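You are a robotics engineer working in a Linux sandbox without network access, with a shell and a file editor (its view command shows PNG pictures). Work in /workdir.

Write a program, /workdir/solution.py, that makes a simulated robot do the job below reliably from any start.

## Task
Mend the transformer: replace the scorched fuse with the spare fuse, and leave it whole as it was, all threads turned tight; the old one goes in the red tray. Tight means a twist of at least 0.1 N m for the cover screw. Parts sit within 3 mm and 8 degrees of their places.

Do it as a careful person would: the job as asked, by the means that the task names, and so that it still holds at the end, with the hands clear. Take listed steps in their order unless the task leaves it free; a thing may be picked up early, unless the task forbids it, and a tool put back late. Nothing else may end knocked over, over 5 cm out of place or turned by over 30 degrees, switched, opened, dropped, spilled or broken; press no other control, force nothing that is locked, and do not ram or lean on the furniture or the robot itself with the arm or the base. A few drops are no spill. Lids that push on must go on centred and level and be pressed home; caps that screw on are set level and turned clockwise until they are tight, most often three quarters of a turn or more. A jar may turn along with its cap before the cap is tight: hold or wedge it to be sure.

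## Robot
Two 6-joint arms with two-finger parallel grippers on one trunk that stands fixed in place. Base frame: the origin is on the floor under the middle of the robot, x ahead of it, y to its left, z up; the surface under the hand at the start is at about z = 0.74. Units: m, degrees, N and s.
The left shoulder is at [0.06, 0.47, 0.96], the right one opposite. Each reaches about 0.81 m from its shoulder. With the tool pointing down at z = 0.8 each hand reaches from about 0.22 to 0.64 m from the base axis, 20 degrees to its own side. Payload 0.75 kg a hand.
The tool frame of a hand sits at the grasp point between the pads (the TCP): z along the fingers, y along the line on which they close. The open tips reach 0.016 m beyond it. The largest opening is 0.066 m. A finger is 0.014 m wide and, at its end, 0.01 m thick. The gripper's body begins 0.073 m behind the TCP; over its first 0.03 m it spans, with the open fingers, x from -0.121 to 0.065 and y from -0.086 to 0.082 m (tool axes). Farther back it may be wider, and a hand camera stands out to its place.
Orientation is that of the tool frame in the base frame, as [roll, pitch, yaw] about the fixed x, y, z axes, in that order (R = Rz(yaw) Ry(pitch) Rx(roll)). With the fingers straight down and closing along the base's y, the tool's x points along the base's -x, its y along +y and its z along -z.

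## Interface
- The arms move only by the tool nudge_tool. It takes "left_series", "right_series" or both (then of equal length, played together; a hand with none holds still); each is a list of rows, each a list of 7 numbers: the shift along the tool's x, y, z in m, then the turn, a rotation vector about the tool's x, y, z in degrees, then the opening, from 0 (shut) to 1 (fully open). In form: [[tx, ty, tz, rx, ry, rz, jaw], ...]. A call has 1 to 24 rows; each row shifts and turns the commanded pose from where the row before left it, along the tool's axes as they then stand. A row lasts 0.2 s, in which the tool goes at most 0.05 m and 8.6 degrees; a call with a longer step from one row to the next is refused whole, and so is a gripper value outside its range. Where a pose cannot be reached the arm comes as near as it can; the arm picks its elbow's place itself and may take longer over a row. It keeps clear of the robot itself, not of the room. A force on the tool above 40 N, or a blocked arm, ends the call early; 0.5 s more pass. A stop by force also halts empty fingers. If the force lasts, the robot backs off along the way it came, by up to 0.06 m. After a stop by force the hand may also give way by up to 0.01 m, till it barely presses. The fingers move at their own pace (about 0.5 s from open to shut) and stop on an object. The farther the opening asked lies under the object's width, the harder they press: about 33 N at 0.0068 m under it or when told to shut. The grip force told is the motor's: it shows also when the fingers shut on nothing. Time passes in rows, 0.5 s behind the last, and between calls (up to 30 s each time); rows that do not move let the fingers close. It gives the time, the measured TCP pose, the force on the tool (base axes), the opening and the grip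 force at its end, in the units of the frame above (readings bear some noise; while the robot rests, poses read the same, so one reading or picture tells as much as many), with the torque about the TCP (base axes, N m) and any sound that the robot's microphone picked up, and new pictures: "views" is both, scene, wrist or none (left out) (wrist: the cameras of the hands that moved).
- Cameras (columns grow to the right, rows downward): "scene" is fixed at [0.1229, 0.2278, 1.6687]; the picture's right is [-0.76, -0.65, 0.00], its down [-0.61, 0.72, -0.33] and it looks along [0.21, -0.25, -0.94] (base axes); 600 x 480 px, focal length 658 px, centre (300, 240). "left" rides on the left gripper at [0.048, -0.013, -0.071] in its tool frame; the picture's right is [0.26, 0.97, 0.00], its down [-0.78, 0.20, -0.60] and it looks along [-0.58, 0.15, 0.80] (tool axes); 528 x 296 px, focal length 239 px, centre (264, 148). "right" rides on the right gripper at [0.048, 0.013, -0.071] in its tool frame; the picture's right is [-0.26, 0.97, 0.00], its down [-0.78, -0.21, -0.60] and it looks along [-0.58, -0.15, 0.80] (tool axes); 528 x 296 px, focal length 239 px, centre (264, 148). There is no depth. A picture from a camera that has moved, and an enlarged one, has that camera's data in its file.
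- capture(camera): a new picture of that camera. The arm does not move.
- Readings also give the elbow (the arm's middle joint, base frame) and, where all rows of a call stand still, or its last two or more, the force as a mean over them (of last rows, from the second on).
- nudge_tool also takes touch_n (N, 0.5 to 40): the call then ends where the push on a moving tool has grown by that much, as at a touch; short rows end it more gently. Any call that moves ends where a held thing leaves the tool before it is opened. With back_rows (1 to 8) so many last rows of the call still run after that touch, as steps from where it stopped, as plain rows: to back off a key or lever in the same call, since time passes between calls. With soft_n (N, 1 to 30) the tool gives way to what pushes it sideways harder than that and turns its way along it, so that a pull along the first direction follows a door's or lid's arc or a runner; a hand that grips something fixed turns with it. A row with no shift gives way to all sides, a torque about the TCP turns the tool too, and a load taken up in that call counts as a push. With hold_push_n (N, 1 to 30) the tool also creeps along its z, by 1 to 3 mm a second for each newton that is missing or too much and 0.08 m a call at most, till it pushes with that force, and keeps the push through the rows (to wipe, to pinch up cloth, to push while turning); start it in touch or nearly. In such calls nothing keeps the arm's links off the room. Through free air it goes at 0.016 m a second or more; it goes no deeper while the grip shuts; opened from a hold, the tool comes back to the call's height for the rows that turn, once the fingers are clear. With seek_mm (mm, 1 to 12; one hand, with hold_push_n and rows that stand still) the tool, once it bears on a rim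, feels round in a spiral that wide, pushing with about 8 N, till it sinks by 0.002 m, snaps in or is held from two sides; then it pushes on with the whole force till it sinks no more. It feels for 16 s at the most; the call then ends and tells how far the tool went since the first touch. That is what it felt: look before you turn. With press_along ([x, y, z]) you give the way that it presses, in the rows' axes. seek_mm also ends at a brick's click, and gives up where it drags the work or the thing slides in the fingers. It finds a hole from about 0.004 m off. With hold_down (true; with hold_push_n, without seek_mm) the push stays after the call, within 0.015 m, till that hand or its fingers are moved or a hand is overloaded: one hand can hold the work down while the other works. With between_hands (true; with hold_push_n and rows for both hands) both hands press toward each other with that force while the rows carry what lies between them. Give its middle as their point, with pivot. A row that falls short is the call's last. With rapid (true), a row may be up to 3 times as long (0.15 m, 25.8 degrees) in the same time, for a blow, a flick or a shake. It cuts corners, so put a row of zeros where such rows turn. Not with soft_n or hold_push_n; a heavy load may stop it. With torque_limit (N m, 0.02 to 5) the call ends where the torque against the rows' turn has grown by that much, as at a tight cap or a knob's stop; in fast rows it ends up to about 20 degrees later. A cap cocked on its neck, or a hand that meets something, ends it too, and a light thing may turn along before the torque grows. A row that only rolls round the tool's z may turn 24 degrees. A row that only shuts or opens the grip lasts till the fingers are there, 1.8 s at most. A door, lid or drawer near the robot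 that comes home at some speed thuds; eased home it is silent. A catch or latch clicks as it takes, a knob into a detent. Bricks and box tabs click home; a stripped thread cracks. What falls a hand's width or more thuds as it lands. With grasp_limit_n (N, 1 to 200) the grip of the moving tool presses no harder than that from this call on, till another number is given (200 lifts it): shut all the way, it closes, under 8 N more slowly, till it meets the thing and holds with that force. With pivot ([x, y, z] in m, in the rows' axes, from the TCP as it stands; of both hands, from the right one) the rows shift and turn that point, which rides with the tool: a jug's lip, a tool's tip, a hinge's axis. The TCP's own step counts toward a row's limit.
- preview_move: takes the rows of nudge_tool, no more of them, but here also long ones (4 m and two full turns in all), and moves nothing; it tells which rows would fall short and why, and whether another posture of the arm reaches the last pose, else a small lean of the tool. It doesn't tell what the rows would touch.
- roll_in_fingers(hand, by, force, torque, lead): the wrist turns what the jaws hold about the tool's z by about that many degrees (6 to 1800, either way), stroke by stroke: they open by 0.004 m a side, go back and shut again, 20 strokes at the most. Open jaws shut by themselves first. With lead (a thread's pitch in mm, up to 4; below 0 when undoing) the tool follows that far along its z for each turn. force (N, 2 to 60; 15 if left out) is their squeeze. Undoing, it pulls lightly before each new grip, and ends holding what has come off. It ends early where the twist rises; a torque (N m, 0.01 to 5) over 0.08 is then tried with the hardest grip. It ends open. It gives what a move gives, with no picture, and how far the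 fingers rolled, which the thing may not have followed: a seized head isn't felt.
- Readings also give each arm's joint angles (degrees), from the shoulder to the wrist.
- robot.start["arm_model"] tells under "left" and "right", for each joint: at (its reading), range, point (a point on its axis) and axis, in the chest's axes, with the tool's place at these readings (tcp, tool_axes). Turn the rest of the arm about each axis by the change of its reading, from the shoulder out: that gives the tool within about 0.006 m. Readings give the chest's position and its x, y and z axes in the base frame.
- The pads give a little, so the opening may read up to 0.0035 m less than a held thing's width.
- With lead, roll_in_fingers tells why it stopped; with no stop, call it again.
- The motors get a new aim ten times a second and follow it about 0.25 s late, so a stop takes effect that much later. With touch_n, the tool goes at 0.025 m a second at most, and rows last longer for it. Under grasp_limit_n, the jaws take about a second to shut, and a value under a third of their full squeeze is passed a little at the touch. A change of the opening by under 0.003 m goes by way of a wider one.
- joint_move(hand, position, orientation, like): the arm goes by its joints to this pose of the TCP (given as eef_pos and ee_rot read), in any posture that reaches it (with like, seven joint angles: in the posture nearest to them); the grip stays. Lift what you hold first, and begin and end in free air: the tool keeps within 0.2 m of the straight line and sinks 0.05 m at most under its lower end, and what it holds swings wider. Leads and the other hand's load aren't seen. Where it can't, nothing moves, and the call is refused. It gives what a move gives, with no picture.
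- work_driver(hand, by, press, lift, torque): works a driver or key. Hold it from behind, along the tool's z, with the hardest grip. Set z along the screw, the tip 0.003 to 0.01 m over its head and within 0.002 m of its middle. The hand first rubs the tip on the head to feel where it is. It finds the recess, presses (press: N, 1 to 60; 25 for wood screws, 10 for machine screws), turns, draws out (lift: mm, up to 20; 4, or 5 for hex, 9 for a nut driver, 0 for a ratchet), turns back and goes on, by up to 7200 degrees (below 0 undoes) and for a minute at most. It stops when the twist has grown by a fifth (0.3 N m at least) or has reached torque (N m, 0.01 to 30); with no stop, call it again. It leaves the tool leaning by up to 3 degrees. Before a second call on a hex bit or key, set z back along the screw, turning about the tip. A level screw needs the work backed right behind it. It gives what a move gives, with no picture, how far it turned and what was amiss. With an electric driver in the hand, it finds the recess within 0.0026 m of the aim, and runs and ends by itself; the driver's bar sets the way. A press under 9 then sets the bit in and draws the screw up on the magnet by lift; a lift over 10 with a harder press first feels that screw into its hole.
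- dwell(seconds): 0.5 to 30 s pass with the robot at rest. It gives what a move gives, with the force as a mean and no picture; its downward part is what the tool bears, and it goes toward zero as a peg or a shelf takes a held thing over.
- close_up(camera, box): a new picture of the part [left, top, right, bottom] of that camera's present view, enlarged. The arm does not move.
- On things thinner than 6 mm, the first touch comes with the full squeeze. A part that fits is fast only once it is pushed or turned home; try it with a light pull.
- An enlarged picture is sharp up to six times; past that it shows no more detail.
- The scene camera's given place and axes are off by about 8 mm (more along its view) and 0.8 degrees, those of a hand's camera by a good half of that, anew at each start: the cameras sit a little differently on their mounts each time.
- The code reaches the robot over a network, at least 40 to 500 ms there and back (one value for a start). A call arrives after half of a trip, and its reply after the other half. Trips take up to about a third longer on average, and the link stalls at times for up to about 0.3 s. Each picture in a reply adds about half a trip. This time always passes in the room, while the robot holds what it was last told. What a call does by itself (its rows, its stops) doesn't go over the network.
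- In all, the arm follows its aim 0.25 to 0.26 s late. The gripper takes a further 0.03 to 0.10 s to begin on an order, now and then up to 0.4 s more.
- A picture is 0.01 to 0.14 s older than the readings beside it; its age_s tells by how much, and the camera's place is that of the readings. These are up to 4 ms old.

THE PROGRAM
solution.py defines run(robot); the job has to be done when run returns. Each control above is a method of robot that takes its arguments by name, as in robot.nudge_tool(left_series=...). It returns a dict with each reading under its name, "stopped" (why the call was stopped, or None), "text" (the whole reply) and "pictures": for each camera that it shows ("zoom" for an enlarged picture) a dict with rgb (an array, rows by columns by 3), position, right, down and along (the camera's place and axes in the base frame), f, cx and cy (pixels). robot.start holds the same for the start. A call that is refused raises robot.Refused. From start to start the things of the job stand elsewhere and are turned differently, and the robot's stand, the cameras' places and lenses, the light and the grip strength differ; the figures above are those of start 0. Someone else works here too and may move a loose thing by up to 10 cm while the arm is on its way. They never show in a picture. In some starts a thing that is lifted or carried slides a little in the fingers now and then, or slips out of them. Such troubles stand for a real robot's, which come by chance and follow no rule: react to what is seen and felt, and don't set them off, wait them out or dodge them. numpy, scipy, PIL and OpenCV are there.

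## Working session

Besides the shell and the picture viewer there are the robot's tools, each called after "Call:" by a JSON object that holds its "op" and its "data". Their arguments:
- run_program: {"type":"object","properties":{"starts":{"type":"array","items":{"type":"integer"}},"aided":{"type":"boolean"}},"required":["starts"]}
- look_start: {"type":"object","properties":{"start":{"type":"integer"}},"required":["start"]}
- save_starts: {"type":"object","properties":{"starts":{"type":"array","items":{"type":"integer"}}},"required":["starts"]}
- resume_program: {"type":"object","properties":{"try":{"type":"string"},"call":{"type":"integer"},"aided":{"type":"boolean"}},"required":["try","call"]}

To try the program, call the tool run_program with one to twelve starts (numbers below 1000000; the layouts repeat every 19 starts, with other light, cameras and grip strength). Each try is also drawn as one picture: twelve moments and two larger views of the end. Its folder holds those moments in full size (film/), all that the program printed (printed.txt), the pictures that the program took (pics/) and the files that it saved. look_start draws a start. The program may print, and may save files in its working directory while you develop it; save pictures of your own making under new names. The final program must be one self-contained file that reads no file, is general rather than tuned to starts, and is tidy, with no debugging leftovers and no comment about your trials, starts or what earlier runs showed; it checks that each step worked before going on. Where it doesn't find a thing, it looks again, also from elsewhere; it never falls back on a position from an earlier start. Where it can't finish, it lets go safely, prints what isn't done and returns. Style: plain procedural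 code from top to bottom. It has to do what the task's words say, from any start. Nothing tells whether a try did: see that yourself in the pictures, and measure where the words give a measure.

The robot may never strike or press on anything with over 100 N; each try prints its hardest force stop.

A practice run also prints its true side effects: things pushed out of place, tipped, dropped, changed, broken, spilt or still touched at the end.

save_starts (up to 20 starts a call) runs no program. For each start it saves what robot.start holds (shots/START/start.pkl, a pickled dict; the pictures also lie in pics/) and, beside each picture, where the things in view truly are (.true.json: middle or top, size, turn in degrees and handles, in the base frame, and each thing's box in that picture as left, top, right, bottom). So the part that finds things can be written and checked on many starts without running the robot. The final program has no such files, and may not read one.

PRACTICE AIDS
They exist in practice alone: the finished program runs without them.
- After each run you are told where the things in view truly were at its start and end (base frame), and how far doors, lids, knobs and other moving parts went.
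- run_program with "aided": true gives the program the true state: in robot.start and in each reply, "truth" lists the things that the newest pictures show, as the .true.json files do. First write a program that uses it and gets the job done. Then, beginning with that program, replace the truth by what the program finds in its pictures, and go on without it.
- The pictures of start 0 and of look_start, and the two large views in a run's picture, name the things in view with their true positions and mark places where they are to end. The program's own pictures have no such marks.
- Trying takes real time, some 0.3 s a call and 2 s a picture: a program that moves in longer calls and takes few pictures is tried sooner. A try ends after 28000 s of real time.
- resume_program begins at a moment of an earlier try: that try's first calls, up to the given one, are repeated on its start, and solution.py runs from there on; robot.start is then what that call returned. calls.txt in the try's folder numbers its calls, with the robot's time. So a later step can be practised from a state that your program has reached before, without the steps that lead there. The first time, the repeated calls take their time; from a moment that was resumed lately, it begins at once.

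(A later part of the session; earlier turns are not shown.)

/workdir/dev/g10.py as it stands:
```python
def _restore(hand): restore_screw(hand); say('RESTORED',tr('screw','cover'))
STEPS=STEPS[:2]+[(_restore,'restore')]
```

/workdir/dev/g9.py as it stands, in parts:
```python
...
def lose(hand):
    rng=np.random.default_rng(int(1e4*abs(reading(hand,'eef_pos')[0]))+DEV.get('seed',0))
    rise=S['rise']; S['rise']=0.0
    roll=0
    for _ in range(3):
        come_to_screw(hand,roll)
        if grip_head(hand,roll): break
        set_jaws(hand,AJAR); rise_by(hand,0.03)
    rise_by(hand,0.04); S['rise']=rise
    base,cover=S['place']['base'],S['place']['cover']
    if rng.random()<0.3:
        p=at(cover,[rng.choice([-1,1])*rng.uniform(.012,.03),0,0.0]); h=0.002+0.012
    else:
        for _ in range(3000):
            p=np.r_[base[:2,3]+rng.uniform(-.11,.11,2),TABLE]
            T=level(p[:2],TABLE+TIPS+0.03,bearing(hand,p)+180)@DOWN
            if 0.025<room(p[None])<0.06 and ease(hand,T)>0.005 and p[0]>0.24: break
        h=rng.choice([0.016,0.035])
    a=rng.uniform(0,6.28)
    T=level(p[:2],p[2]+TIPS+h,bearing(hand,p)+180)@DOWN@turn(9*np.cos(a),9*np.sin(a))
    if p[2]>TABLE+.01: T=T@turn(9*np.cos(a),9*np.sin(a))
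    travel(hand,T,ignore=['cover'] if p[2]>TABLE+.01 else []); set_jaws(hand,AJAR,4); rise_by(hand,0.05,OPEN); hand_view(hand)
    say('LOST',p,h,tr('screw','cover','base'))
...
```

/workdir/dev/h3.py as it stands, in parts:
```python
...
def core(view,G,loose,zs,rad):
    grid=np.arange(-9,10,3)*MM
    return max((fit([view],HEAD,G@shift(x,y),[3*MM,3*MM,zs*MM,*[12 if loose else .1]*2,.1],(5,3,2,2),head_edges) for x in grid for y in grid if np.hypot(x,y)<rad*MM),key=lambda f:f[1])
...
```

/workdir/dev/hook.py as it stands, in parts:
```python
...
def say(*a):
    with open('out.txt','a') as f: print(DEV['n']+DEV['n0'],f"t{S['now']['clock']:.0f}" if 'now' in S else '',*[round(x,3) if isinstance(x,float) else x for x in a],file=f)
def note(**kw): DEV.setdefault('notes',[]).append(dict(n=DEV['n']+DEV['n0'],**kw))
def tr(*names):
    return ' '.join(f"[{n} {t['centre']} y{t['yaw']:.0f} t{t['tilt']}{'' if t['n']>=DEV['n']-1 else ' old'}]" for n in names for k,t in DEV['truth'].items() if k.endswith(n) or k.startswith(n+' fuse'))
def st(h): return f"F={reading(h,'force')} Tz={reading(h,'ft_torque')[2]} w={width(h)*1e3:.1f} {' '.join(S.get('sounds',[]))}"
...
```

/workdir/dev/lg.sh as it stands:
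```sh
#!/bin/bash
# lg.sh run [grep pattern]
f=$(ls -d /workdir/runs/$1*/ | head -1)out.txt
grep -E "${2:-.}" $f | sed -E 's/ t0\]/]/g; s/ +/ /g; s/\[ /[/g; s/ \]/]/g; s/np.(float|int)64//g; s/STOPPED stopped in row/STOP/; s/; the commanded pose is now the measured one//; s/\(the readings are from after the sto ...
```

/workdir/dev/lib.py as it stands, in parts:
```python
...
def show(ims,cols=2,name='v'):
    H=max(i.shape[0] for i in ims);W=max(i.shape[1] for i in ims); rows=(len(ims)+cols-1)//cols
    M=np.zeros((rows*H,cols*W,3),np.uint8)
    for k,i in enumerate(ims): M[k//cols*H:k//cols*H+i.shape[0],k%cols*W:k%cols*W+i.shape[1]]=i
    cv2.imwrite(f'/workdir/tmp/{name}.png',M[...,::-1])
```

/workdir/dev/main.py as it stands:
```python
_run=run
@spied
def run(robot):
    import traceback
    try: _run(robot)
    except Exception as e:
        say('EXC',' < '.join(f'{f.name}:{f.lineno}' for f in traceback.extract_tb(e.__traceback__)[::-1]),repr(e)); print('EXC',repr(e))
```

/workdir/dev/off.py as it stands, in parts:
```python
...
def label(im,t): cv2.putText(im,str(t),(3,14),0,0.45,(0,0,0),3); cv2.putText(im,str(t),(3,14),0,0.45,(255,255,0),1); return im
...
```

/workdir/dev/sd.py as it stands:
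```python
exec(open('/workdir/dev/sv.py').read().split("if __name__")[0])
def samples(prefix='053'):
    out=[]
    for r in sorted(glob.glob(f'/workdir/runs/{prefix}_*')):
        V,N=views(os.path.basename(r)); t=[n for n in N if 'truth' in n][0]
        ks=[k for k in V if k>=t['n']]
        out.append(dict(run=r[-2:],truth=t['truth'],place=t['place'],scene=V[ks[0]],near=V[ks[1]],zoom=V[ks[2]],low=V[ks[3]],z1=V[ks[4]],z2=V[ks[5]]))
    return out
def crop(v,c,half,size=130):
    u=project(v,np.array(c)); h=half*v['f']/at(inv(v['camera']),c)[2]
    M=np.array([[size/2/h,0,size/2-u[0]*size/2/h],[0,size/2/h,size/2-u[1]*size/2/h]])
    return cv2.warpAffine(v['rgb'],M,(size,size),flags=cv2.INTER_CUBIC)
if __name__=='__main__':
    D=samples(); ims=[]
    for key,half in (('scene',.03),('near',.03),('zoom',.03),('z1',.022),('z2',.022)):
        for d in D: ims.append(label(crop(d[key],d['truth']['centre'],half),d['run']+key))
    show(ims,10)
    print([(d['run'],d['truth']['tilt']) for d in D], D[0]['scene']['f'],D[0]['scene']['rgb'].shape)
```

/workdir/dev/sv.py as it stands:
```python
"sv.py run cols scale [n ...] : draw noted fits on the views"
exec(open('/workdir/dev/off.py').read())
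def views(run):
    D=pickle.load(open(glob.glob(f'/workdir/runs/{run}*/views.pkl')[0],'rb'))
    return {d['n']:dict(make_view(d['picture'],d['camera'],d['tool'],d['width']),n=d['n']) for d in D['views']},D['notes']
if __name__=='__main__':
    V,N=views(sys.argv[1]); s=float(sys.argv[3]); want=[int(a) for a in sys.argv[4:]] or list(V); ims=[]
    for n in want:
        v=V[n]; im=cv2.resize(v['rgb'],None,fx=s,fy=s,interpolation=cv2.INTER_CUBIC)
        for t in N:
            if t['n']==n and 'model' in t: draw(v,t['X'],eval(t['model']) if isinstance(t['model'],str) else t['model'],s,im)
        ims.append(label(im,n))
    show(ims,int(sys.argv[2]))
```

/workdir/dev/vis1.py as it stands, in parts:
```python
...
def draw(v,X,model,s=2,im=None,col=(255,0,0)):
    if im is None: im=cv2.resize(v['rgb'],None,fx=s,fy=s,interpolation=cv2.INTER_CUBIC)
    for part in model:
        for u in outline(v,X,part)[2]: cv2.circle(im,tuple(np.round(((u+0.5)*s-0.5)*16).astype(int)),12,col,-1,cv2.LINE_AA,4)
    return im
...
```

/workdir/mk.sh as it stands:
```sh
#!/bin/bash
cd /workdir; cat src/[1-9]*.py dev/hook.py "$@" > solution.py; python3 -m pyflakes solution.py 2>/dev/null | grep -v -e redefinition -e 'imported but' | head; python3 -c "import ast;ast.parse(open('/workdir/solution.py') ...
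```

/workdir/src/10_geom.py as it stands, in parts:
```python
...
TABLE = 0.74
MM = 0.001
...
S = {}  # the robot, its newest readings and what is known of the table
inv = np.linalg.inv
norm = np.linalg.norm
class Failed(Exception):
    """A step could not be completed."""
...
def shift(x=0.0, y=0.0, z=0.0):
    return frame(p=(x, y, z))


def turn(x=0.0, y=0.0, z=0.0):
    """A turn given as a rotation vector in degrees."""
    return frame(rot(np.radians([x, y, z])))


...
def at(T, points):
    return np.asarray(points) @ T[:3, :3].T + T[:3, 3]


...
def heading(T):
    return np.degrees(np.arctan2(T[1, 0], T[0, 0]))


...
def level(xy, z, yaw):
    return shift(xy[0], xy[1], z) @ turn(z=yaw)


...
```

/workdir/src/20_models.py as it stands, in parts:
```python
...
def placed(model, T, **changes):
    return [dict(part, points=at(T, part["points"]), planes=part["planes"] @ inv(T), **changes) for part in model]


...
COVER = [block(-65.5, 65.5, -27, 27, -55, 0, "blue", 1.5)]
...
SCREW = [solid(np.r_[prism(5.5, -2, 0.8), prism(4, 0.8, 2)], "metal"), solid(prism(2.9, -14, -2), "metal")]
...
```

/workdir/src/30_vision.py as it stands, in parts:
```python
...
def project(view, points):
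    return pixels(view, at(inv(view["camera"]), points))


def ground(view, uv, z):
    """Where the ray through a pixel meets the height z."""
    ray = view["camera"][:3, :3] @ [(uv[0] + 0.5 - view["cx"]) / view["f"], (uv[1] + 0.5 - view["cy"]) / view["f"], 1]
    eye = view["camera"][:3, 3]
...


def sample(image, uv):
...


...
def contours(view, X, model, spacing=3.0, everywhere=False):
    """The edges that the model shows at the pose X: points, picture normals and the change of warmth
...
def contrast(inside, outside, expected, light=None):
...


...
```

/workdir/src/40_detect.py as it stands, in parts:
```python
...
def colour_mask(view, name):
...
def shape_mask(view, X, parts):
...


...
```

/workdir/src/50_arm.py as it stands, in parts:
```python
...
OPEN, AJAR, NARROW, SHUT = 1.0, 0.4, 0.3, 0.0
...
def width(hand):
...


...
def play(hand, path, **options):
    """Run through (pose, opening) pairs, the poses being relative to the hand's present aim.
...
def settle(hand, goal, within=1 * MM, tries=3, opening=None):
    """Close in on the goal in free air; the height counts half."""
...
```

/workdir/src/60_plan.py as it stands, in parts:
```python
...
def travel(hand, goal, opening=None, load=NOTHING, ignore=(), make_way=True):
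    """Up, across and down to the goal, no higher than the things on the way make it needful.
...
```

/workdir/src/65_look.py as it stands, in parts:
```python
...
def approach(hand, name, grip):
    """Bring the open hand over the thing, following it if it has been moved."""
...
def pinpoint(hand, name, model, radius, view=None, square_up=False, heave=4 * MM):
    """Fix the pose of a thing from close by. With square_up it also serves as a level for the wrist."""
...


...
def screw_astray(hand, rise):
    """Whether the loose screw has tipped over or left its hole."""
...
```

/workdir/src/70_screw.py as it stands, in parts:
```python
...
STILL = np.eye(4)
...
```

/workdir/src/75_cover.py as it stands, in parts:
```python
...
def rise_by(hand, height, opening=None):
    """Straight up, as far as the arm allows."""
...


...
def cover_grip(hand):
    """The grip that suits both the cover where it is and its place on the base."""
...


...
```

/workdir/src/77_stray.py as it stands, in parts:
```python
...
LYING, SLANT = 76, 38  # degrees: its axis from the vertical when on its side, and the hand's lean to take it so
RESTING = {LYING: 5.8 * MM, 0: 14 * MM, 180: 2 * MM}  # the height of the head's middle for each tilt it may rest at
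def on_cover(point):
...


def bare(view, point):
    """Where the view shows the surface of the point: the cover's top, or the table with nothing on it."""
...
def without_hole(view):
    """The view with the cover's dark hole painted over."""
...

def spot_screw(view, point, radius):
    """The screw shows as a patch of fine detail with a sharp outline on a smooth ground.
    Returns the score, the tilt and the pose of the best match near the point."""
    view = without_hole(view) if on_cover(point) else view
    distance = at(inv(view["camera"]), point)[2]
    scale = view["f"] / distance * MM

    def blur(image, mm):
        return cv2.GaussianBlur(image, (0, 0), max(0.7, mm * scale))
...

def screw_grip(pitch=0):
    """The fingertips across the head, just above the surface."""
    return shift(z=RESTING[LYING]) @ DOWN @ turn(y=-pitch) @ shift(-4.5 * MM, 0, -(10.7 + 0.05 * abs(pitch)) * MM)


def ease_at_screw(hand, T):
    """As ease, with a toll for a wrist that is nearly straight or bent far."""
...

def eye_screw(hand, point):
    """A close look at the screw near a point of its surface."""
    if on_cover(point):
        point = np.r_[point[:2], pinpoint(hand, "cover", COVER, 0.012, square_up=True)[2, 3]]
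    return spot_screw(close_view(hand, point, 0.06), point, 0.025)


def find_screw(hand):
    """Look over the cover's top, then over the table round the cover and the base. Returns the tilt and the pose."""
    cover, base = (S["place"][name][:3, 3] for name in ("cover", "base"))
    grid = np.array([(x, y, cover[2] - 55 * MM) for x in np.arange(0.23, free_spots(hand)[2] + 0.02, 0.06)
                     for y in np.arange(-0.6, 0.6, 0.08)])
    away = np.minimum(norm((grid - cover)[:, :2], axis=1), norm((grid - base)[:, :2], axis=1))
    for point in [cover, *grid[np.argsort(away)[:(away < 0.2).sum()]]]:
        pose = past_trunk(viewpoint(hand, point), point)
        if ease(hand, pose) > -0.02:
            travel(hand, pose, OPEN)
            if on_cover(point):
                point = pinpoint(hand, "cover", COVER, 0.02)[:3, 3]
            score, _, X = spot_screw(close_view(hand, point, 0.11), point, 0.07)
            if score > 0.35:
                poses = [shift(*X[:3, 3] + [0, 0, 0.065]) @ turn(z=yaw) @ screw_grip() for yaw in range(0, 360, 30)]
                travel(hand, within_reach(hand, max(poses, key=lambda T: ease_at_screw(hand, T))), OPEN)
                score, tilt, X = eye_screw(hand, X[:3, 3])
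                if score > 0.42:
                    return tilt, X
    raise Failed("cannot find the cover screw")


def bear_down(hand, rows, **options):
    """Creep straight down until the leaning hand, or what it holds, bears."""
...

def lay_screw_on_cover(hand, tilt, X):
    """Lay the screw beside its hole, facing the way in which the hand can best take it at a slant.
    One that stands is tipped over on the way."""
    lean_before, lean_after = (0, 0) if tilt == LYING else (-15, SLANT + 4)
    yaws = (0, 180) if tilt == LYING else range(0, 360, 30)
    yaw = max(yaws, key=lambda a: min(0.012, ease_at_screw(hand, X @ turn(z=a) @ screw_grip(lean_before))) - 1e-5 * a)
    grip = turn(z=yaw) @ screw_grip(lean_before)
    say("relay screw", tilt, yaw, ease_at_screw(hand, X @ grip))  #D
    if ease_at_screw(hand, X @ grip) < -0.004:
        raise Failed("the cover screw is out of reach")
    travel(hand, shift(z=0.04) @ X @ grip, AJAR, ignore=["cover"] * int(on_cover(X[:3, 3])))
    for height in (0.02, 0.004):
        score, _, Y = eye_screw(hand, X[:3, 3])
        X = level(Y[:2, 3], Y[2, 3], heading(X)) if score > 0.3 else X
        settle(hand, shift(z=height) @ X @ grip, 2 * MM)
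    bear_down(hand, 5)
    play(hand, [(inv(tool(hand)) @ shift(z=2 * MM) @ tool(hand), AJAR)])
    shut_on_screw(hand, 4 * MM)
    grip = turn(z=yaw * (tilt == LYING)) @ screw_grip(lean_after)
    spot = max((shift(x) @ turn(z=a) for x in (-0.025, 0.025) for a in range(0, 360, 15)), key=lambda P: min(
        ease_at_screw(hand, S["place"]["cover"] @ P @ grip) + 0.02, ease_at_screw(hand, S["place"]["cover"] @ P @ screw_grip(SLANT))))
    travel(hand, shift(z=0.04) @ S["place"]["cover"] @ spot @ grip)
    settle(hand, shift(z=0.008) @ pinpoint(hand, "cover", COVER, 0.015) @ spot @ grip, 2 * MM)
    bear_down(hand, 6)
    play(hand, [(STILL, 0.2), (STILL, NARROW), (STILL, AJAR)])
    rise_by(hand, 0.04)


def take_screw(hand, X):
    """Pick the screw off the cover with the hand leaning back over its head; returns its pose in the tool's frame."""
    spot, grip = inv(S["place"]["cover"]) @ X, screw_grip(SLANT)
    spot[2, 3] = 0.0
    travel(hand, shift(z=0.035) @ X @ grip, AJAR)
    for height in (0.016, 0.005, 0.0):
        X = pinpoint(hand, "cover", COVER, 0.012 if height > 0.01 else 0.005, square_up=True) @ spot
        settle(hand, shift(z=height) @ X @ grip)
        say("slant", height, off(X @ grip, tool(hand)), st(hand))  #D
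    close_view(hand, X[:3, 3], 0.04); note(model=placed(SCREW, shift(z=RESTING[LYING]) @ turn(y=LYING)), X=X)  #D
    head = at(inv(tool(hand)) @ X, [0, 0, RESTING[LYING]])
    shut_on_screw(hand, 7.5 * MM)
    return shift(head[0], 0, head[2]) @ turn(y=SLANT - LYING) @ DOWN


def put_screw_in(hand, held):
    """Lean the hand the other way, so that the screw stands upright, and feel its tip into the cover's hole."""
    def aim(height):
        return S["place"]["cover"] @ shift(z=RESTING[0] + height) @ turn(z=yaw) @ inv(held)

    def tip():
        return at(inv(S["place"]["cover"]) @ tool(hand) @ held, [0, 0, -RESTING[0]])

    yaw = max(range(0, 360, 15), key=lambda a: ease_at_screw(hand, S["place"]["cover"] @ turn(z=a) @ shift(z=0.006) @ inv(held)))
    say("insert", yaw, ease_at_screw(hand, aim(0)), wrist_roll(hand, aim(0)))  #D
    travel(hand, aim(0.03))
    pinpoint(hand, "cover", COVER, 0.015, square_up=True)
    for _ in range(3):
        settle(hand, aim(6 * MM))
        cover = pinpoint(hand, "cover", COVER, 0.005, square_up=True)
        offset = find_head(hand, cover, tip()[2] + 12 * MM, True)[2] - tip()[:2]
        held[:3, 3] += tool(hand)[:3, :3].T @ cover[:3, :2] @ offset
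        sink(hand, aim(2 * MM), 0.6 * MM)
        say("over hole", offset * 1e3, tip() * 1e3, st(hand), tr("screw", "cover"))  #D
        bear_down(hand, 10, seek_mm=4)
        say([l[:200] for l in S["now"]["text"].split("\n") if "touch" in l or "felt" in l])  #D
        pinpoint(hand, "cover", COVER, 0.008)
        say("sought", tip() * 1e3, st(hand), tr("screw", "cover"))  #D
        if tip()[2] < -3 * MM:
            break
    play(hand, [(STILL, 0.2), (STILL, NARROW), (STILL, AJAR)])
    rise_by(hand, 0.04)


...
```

```bash
cd /workdir; cat > dev/sc4.py <<'EOF'
exec(open("/workdir/dev/sd.py").read().split("\nif __name__")[0])
def spots(pre):
    for r in sorted(glob.glob(f'/workdir/runs/{pre}*')):
        V,N=views(os.path.basename(r))
        for t in N:
            if 'point' in t: yield r[-2:],V[t['n']],t
if __name__=='__main__':
    ims=[]
    for r,v,t in spots(sys.argv[1]):
        ims.append(label(crop(dict(v,rgb=draw(v,t['X'],t['model'],1)),t['X'][:3,3],.025,110),f"{r} {t['n']}"))
    show(ims[:60],12)
EOF
python3 dev/sc4.py 054; dev/lg.sh 054_start19 . 190 | sed -n '/^219/,$p' | grep -v -E 'recognise|better|MARK|travel' | tail -32; dev/lg.sh 054_start20 'LOST|slant|shut|insert|over hole|sought|touch|RESTORED|spot' 200;
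```

```text
259 t464 inspect 4.506 [-4.66 1.94] [screw [.344, .21, .799] y-68 t76] [cover [.353, .222, .767] y-88]
261 t468 locate 1.0 [-.8 3.1 -1. -.1 -. -.]
262 t468 spot .684 76 (array([346.23, 205.56, 799.36]), (-109.99999999999999)) [screw [.344, .21, .799] y-68 t76]
264 t474 locate .993 [.1 .5 .6 -.2 -.7 .3]
265 t474 spot .648 76 (array([345.04, 201.11, 797.1]), (-109.99999999999999)) [screw [.344, .21, .799] y-68 t76]
267 t482 locate 1.0 [4. -2.1 -1.7 -1. 1.4 -1.2]
270 t486 slant .016 [-9.9 .2 -12.7 . .1 -.2] F=[6.5, -9.4, -5.2] Tz=0.19 w=26.7 
271 t486 locate 1.0 [1. -1. . .3 -.2 .4]
273 t490 slant .005 [-3. .4 -2.7 -.3 -. .1] F=[-1.2, .3, -5.4] Tz=-.15 w=26.7 
274 t490 locate 1.0 [-1. .6 .7 -.6 -.1 -.3]
277 t494 slant .0 [.3 .3 .4 .3 -.1 .4] F=[2.2, -3.2, 2.6] Tz=-.05 w=26.0 
279 t496 shut F=[1.7, -1.0, 4.5] Tz=0.1 w=9.5 
280 t498 insert 45 .04 -.76
283 t506 locate 1.0 [-9.3 -1.9 3.3 1.2 -.4 .3]
287 t510 locate .991 [-.2 . . .4 -.4 -.1]
292 t522 over hole [.39 -.18] [.67 -.27 -.51] F=[-1.2, 2.2, 1.9] Tz=-.04 w=9.6 [screw [.355, .222, .801] y151 t1] [cover [.355, .222, .767] y-87]
293 t532 ['the left tool went since the first touch: [-.0085, -.0045, -.0001]']
294 t532 locate .966 [-1.6 7.9 .4 . -.1 -1.6]
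294 t532 sought [-1.31 .81 -2.44] F=[8.8, -8.2, 6.4] Tz=0.02 w=9.6 [screw [.347, .217, .8] y151 t1] [cover [.348, .218, .767] y-89]
296 t534 locate 1.0 [.4 .7 -.4 . .1 .1]
298 t538 over hole [-.02 -.15] [.19 -.37 1.73] F=[1.2, -.3, 3.2] Tz=-.05 w=9.6 [screw [.347, .22, .803] y149 t1] [cover [.347, .219, .767] y-89]
299 t551 ['the left tool went since the first touch: [.0044, .0122, -.0002]']
300 t551 locate .991 [11.5 -5.3 .2 -. -.1 1.3]
300 t551 sought [.57 -.6 -2.38] F=[-10.1, 8.7, 8.1] Tz=0.01 w=9.6 [screw [.351, .232, .8] y150 t1] [cover [.351, .231, .767] y-87]
304 t556 locate .982 [. .4 .1 -. -. .]
307 t561 over hole [-.04 -.02] [.2 .33 1.47] F=[-6.7, 6.2, -.7] Tz=-.06 w=9.6 [screw [.35, .232, .803] y151 t1] [cover [.351, .231, .767] y-87]
308 t573 ['the left tool went since the first touch: [-.0088, -.0026, .0]']
309 t573 locate 1.0 [-1.2 7.9 .2 .1 -.1 -.]
309 t573 sought [-1.19 .63 -2.49] F=[-.6, -1.0, 5.8] Tz=0.0 w=9.5 [screw [.342, .228, .8] y151 t1] [cover [.343, .229, .767] y-88]
313 t581 locate .968 [5. -9.2 1.2 2.5 1.1 1.5]
314 t581 inspect 1.496 [-1.37 .77] [screw [.348, .234, .791] y146] [cover [.348, .235, .767] y-87]
314 t581 RESTORED [screw [.348, .234, .791] y146] [cover [.348, .235, .767] y-87]
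178 t304 LOST [.29 -.13 .79] .014 [screw [.283, -.131, .799] y-52 t76] [cover [.308, -.138, .767] y-12] [base [.313, -.034, .768] y-12]
186 t314 spot .677 76 (array([291.42, -131.13, 801.85]), (19.999999999999996)) [screw [.283, -.131, .799] y-52 t76]
189 t318 spot .499 76 (array([292.19, -144.5 , 796.91]), (19.999999999999996)) [screw [.283, -.131, .799] y-52 t76]
194 t330 slant .016 [-8.5 -.6 -15.5 .2 .7 -.1] F=[5.7, 5.9, -5.2] Tz=0.01 w=25.9 
196 t331 slant .005 [-3.2 -.1 -2.9 -. -.4 -.1] F=[-7.4, -8.8, 2.5] Tz=0.03 w=25.9 
199 t334 slant .0 [-.1 . 1.1 -.4 -.2 .1] F=[-6.2, -8.3, 2.2] Tz=-.08 w=25.9 
201 t336 shut F=[-3.5, -3.0, 2.8] Tz=-.09 w=9.9 
202 t337 insert 0 .033 70.939
213 t356 over hole [-1.03 -.37] [.55 -.01 2.3] F=[1.2, .4, 1.9] Tz=-.04 w=9.9 [screw [.307, -.143, .804] y158 t8] [cover [.309, -.143, .767] y-12]
214 t372 ['the right tool went since the first touch: [.0006, .0039, -.0045]']
215 t372 sought [-2.2 .98 -3.04] F=[-9.4, -5.4, 4.3] Tz=-.15 w=9.8 [screw [.307, -.139, .799] y159 t5] [cover [.306, -.138, .767] y-10]
220 t378 RESTORED [screw [.308, -.133, .791] y171] [cover [.309, -.132, .767] y-10]
```

View /workdir/tmp/v.png

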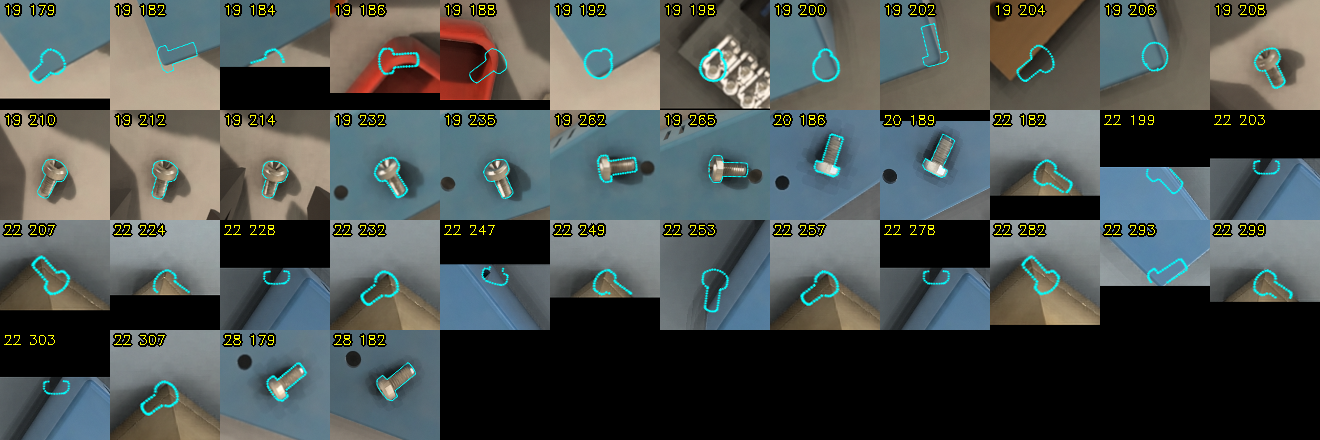

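```bash
cd /workdir; cat > dev/sc5.py <<'EOF'
exec(open("/workdir/dev/sc4.py").read().split("\nif __name__")[0])
def feats(view,X,model):
    scale=view['f']/at(inv(view['camera']),X[:3,3])[2]*MM
    blur=lambda im,mm:cv2.GaussianBlur(im,(0,0),max(0.7,mm*scale))
    light=np.log(blur(view["rgb"].astype(np.float32).mean(2),0.18)+25)
    detail=blur(np.minimum(abs(light-blur(light,0.6))/0.05,1),0.4)
    k=lambda r:cv2.getStructuringElement(cv2.MORPH_ELLIPSE,(2*int(r*scale)+1,)*2)
    sh=shape_mask(view,X,model); core=cv2.erode(sh,k(1.2))>0; ring=(cv2.dilate(sh,k(4))>cv2.dilate(sh,k(1.5)))&(view['hidden']==0)
    c=view['colour']; w=(c[...,0]-c[...,2])/(c.sum(2)+.15)
    if not core.any(): return [0]*5
    return detail[core].mean(),np.percentile(detail[core],25),np.ptp(np.percentile(w[ring],[10,90])),np.median(w[core]),np.median(w[ring])
true={('19',n) for n in (208,210,212,214,232,235,262,265)}|{('20',186),('20',189),('28',179),('28',182)}
T=[];F=[]
for r,v,t in spots('054'): (T if (r,t['n']) in true else F).append(feats(v,t['X'],t['model']))
for d in samples():
    c=np.array(d['truth']['centre']); p=np.r_[c[:2],TABLE if c[2]<.77 else TABLE+.055]; S['place']=d['place']
    for key in ('zoom','z1'):
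        if d['run']=='24' or (d['run'],key)==('21','z1'): continue
        s,tilt,X=spot_screw(d[key],p,.03)
        if X is None: print('none',d['run'],key); continue
        print(d['run'],key,round(s,2),tilt,round(heading(X)),end=' | ')
        T.append(feats(d[key],X,placed(SCREW,shift(z=RESTING[tilt])@turn(y=tilt))))
T,F=np.array(T),np.array(F); np.set_printoptions(linewidth=250)
print()
for i,n in enumerate(['core mean','core p25','ring spread','core warm']): print(n,'\nT',np.sort(T[:,i]),'\nF',np.sort(F[:,i]))
EOF
python3 dev/sc5.py; dev/lg.sh 054_start19 . 150 | grep -B7 TROUBLE
```

```text
243 t442 slant .005 [-2.8 -.3 -3.9 .2 -.2 -.2] F=[1.0, -2.0, 3.6] Tz=0.22 w=26.4 
244 t442 locate .95 [.5 -2.3 1.1 -.4 .4 -.3]
247 t446 slant .0 [-.8 .8 1.3 -. .1 -.7] F=[1.7, -3.8, -4.5] Tz=0.17 w=26.3 
249 t448 shut F=[1.5, -3.4, .5] Tz=0.05 w=9.4 
250 t450 insert 45 .04 -1.836
250 t450 travel left [.37 .23 .84] z .86 room .023
252 t454 locate .203 [-16. 1.5 -. 1.5 . -4.2]
252 t454 TROUBLE _restore the cover is not where it was [cover [.353, .222, .767] y-88] [base [.259, -.011, .768] y-103] [screw [.363, .225, .828] y-3Traceback (most recent call last):
  File "/workdir/dev/sc5.py", line 19, in <module>
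    s,tilt,X=spot_screw(d[key],p,.03)
             ~~~~~~~~~~^^^^^^^^^^^^^^
  File "/workdir/src/77_stray.py", line 69, in spot_screw
    say("spot", best[0], best[1], best[2] if best[2] is None else (best[2][:3, 3] * 1e3, heading(best[2])), tr("screw"))  #D
                                                                                                            ^^
NameError: name 'tr' is not defined. Did you mean: 'r'?
```

```bash
cd /workdir; echo "def tr(*a): return ''" >> dev/off.py; python3 dev/sc5.py; python3 dev/sv.py 054_start19 3 0.8 244 248 252 283 287 288
```

```text
19 zoom 0.62 76 160 | 19 z1 0.59 76 160 | 20 zoom 0.8 0 0 | 20 z1 0.82 0 0 | 21 zoom 0.72 0 0 | 22 zoom 0.58 76 80 | 22 z1 0.55 76 80 | 23 zoom 0.69 76 -150 | 23 z1 0.63 76 -150 | 25 zoom 0.83 0 0 | 25 z1 0.75 0 0 | 26 zoom 0.82 76 0 | 26 z1 0.78 76 0 | 27 zoom 0.51 76 80 | 27 z1 0.51 76 80 | 28 zoom 0.72 76 60 | 28 z1 0.58 76 60 | 
core mean 
T [0.53 0.56 0.57 0.58 0.59 0.6  0.61 0.62 0.64 0.67 0.68 0.69 0.69 0.69 0.69 0.71 0.72 0.74 0.75 0.76 0.76 0.77 0.78 0.78 0.79 0.8  0.81 0.83 0.84] 
F [0.15 0.15 0.16 0.21 0.22 0.24 0.27 0.29 0.3  0.31 0.31 0.31 0.31 0.31 0.31 0.32 0.32 0.34 0.37 0.41 0.42 0.43 0.47 0.47 0.47 0.48 0.59 0.82]
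core p25 
T [0.37 0.39 0.43 0.44 0.44 0.45 0.45 0.47 0.51 0.52 0.53 0.55 0.56 0.56 0.56 0.6  0.62 0.65 0.65 0.65 0.65 0.65 0.69 0.69 0.7  0.72 0.74 0.77 0.78] 
F [0.02 0.03 0.03 0.03 0.03 0.03 0.03 0.05 0.09 0.11 0.12 0.12 0.13 0.14 0.14 0.15 0.15 0.15 0.16 0.17 0.17 0.18 0.19 0.2  0.21 0.27 0.39 0.74]
ring spread 
T [0.01 0.01 0.01 0.01 0.01 0.01 0.01 0.01 0.01 0.01 0.01 0.02 0.02 0.02 0.02 0.02 0.02 0.02 0.02 0.02 0.03 0.03 0.03 0.03 0.03 0.04 0.04 0.05 0.05] 
F [0.04 0.08 0.08 0.08 0.08 0.08 0.12 0.12 0.14 0.14 0.15 0.15 0.15 0.15 0.15 0.15 0.15 0.17 0.18 0.18 0.19 0.19 0.19 0.19 0.2  0.2  0.35 0.47]
core warm 
T [0.02 0.02 0.02 0.02 0.02 0.03 0.03 0.03 0.03 0.03 0.03 0.03 0.04 0.04 0.04 0.04 0.04 0.04 0.05 0.05 0.05 0.05 0.07 0.07 0.07 0.11 0.17 0.17 0.18] 
F [-0.19 -0.19 -0.17 -0.17 -0.14 -0.14 -0.13 -0.11 -0.07 -0.05 -0.04 -0.03 -0.03 -0.01 -0.01  0.03  0.07  0.14  0.14  0.14  0.14  0.15  0.15  0.15  0.15  0.15  0.36  0.37]
```

View /workdir/tmp/v.png

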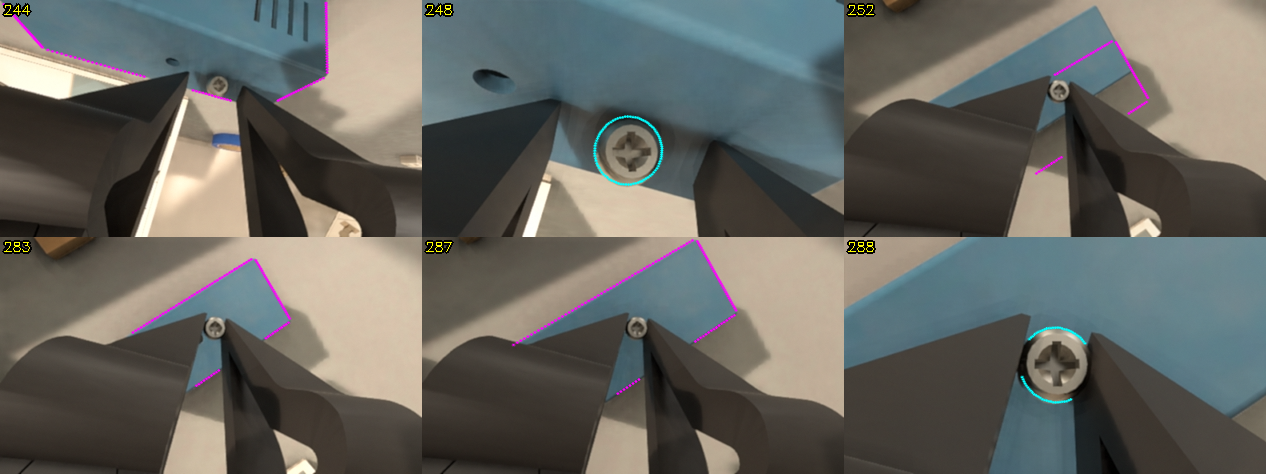

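```bash
cd /workdir; python3 - <<'EOF'
import sys; sys.path.insert(0,'dev'); from sub import *
cut('77_stray','def spot_screw(','def screw_grip(','''def match_screw(view, detail, centre, floor, scale):
    """Try the screw's outline round a pixel, in every way that it may rest: sharp edges, smooth ground outside
    and fine detail all over the inside. scale: pixels to a millimetre. Returns the score, the tilt and the pose."""
    grid = np.arange(-4.4, 4.5, 0.4) * scale
    offsets, best = np.array([(u, v) for u in grid for v in grid]), (-9.0,)
    for tilt, yaw in [(0, 0), (180, 0)] + [(LYING, yaw) for yaw in range(0, 360, 10)]:
        model, middle = placed(SCREW, turn(y=tilt)), at(turn(y=tilt), [0, 0, -4 * MM])
        for z in floor + RESTING[tilt] + np.array([-0.03, 0, 0.03]) * view["f"] / scale * MM:
            X = shift(*ground(view, centre, z + middle[2])) @ turn(z=yaw) @ shift(*-middle)
            points, normals, _ = contours(view, X, model, scale, everywhere=True)
            uv, near, far = project(view, at(X, points)) + offsets[:, None], max(1, 0.35 * scale), 1.8 * scale
            edge = contrast(*(sample(view["traits"], uv + d * normals) for d in (-near, near)), np.zeros(2))
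            inside, outside = (sample(detail, uv + d * normals) for d in (-far, far))
            score = (np.minimum(edge / 0.12, 1) + 0.15 * inside - 1.2 * outside).mean(1)
            if score.max() > best[0]:
                head = ground(view, project(view, X[:3, 3]) + offsets[score.argmax()], z)
                best = (score.max(), tilt, level(head, z, yaw), model)
    score, tilt, X, model = best
    core = cv2.erode(shape_mask(view, X, model), np.ones((int(2 * scale) + 1,) * 2, np.uint8)) > 0
    return score * (core.any() and np.percentile(detail[core], 25) > 0.3), tilt, X @ shift(z=-RESTING[tilt])


def spot_screw(view, point, radius):
    """The best match for the screw among the patches of fine detail near a point of its surface."""
    view = without_hole(view) if on_cover(point) else view
    scale = view["f"] / at(inv(view["camera"]), point)[2] * MM

    def blur(image, mm):
        return cv2.GaussianBlur(image, (0, 0), max(0.7, mm * scale))

    light = np.log(blur(view["rgb"].astype(np.float32).mean(2), 0.18) + 25)
    detail = blur(np.minimum(abs(light - blur(light, 0.6)) / 0.05, 1) * ~colour_mask(view, "red"), 0.4)
    pixel = np.dstack(np.indices(detail.shape)[::-1])
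    patch = blur(detail, 3.5) - 1.3 * blur(detail, 9)
    patch *= bare(view, point) & (norm(pixel - project(view, point), axis=2) < radius / MM * scale)
    matches = [(0.0, 0, None)]
    while patch.max() > 0.08 and len(matches) < 4:
        centre = pixel.reshape(-1, 2)[patch.argmax()]
        patch *= norm(pixel - centre, axis=2) > 12 * scale
        matches.append(match_screw(view, detail, centre, point[2], scale))
    best = max(matches, key=lambda match: match[0])  #D
    say("spot", best[0], best[1], best[2] if best[2] is None else (best[2][:3, 3] * 1e3, round(heading(best[2]))), tr("screw"))  #D
    if best[2] is not None: note(model=placed(SCREW, shift(z=RESTING[best[1]]) @ turn(y=best[1])), X=best[2], point=point, radius=radius, place=dict(S["place"]))  #D
    return max(matches, key=lambda match: match[0])


''')
sub('77_stray','shift(-4.5 * MM, 0, -(10.7 + 0.05 * abs(pitch)) * MM)','shift(-3.5 * MM, 0, -(10.7 + 0.07 * abs(pitch)) * MM)')
sub('77_stray','pinpoint(hand, "cover", COVER, 0.012, square_up=True)[2, 3]]','pinpoint(hand, "cover", COVER, 0.03, square_up=True)[2, 3]]')
cut('77_stray','            if score > 0.35:','    raise Failed("cannot find the cover','''            if score > 0.35:
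                pose = max((shift(*X[:3, 3] + [0, 0, 0.065]) @ turn(z=yaw) @ screw_grip() for yaw in range(0, 360, 30)),
                           key=lambda T: ease_at_screw(hand, T))
                if ease_at_screw(hand, pose) > 0:
                    travel(hand, pose, OPEN)
                    score, tilt, X = eye_screw(hand, X[:3, 3])
                    if score > 0.35:
                        return tilt, X
''')
sub('77_stray','pinpoint(hand, "cover", COVER, 0.02)[:3, 3]','pinpoint(hand, "cover", COVER, 0.03)[:3, 3]')
sub('77_stray','''    settle(hand, shift(z=0.008) @ pinpoint(hand, "cover", COVER, 0.015) @ spot @ grip, 2 * MM)
    bear_down(hand, 6)
    play(hand, [(STILL, 0.2), (STILL, NARROW), (STILL, AJAR)])
    rise_by(hand, 0.04)
''','''    settle(hand, shift(z=0.012) @ pinpoint(hand, "cover", COVER, 0.04) @ spot @ grip, 2 * MM)
''')
sub('77_stray','def lay_screw_on_cover(','def bring_screw_to_cover(')
sub('77_stray','"""Lay the screw beside its hole, facing','"""Bring the screw just above the cover, facing')
sub('77_stray','0.012 if height > 0.01 else 0.005','0.04 if height > 0.01 else 0.005')
sub('77_stray','''    pinpoint(hand, "cover", COVER, 0.015, square_up=True)
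    for _ in range(3):''','''    pinpoint(hand, "cover", COVER, 0.04, square_up=True)
    for feel in ({}, dict(seek_mm=4), dict(seek_mm=4)):''')
sub('77_stray','bear_down(hand, 10, seek_mm=4)','bear_down(hand, 8, **feel)')
cut('77_stray','        pinpoint(hand, "cover", COVER, 0.008)','',
'''        pinpoint(hand, "cover", COVER, 0.015)
        say("sought", tip() * 1e3, st(hand), tr("screw", "cover"))  #D
        if tip()[2] < -2 * MM:
            return


def set_screw_down(hand):
    if S["jaw"][hand] == SHUT and width(hand) > 4 * MM:
        bear_down(hand, 15)
    play(hand, [(STILL, max(S["jaw"][hand], opening)) for opening in (0.2, NARROW, AJAR)])
    rise_by(hand, 0.04)


def restore_screw(hand):
    """See to it that the screw hangs in the parked cover."""
    for _ in range(6):
        approach(hand, "cover", cover_grip(hand))
        if not screw_astray(hand, 0.0):
            return
        tilt, X = find_screw(hand)
        try:
            if tilt == LYING and on_cover(X[:3, 3]) and ease_at_screw(hand, X @ screw_grip(SLANT)) > 0.003:
                put_screw_in(hand, take_screw(hand, X))
            else:
                bring_screw_to_cover(hand, tilt, X)
        finally:
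            set_screw_down(hand)
    raise Failed("the cover screw does not go back in its hole")


''')
s=open('dev/g9.py').read().replace("h=rng.choice([0.016,0.035])","h=rng.choice([0.02,0.05,0.08])").replace("rng.random()<0.3","rng.random()<0.15"); open('dev/g9.py','w').write(s)
EOF
./mk.sh dev/g9.py dev/g10.py dev/main.py
```

```text
(no output)
```

```bash
cd /workdir && ls && wc -l src/* && cat dev/g9.py dev/g10.py && cat mk.sh final.sh
```

```text
dev
final.sh
mk.sh
pics
runs
shots
solution.py
src
start0
tmp
   86 src/10_geom.py
   66 src/20_models.py
  225 src/30_vision.py
   90 src/40_detect.py
  226 src/50_arm.py
  226 src/60_plan.py
  176 src/65_look.py
  175 src/70_screw.py
  215 src/75_cover.py
  228 src/77_stray.py
  328 src/80_fuse.py
  108 src/90_run.py
 2149 total
_park=park_cover
def lose(hand):
    rng=np.random.default_rng(int(1e4*abs(reading(hand,'eef_pos')[0]))+DEV.get('seed',0))
    rise=S['rise']; S['rise']=0.0
    roll=0
    for _ in range(3):
        come_to_screw(hand,roll)
        if grip_head(hand,roll): break
        set_jaws(hand,AJAR); rise_by(hand,0.03)
    rise_by(hand,0.04); S['rise']=rise
    base,cover=S['place']['base'],S['place']['cover']
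    if rng.random()<0.15:
        p=at(cover,[rng.choice([-1,1])*rng.uniform(.012,.03),0,0.0]); h=0.002+0.012
    else:
        for _ in range(3000):
            p=np.r_[base[:2,3]+rng.uniform(-.11,.11,2),TABLE]
            T=level(p[:2],TABLE+TIPS+0.03,bearing(hand,p)+180)@DOWN
            if 0.025<room(p[None])<0.06 and ease(hand,T)>0.005 and p[0]>0.24: break
        h=rng.choice([0.02,0.05,0.08])
    a=rng.uniform(0,6.28)
    T=level(p[:2],p[2]+TIPS+h,bearing(hand,p)+180)@DOWN@turn(9*np.cos(a),9*np.sin(a))
    if p[2]>TABLE+.01: T=T@turn(9*np.cos(a),9*np.sin(a))
    travel(hand,T,ignore=['cover'] if p[2]>TABLE+.01 else []); set_jaws(hand,AJAR,4); rise_by(hand,0.05,OPEN); hand_view(hand)
    say('LOST',p,h,tr('screw','cover','base'))
def park_cover(hand):
    _park(hand)
    if not DEV.get('lost'):
        DEV['lost']=1; lose(hand)
def _restore(hand): restore_screw(hand); say('RESTORED',tr('screw','cover'))
STEPS=STEPS[:2]+[(_restore,'restore')]
#!/bin/bash
cd /workdir; cat src/[1-9]*.py dev/hook.py "$@" > solution.py; python3 -m pyflakes solution.py 2>/dev/null | grep -v -e redefinition -e 'imported but' | head; python3 -c "import ast;ast.parse(open('/workdir/solution.py').read())"
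#!/bin/bash
cd /workdir; cat src/[1-9]*.py | grep -v '#D$' > solution.py
python3 -c "import ast;ast.parse(open('/workdir/solution.py').read())" && python3 -m pyflakes solution.py 2>&1 | head; wc solution.py
```

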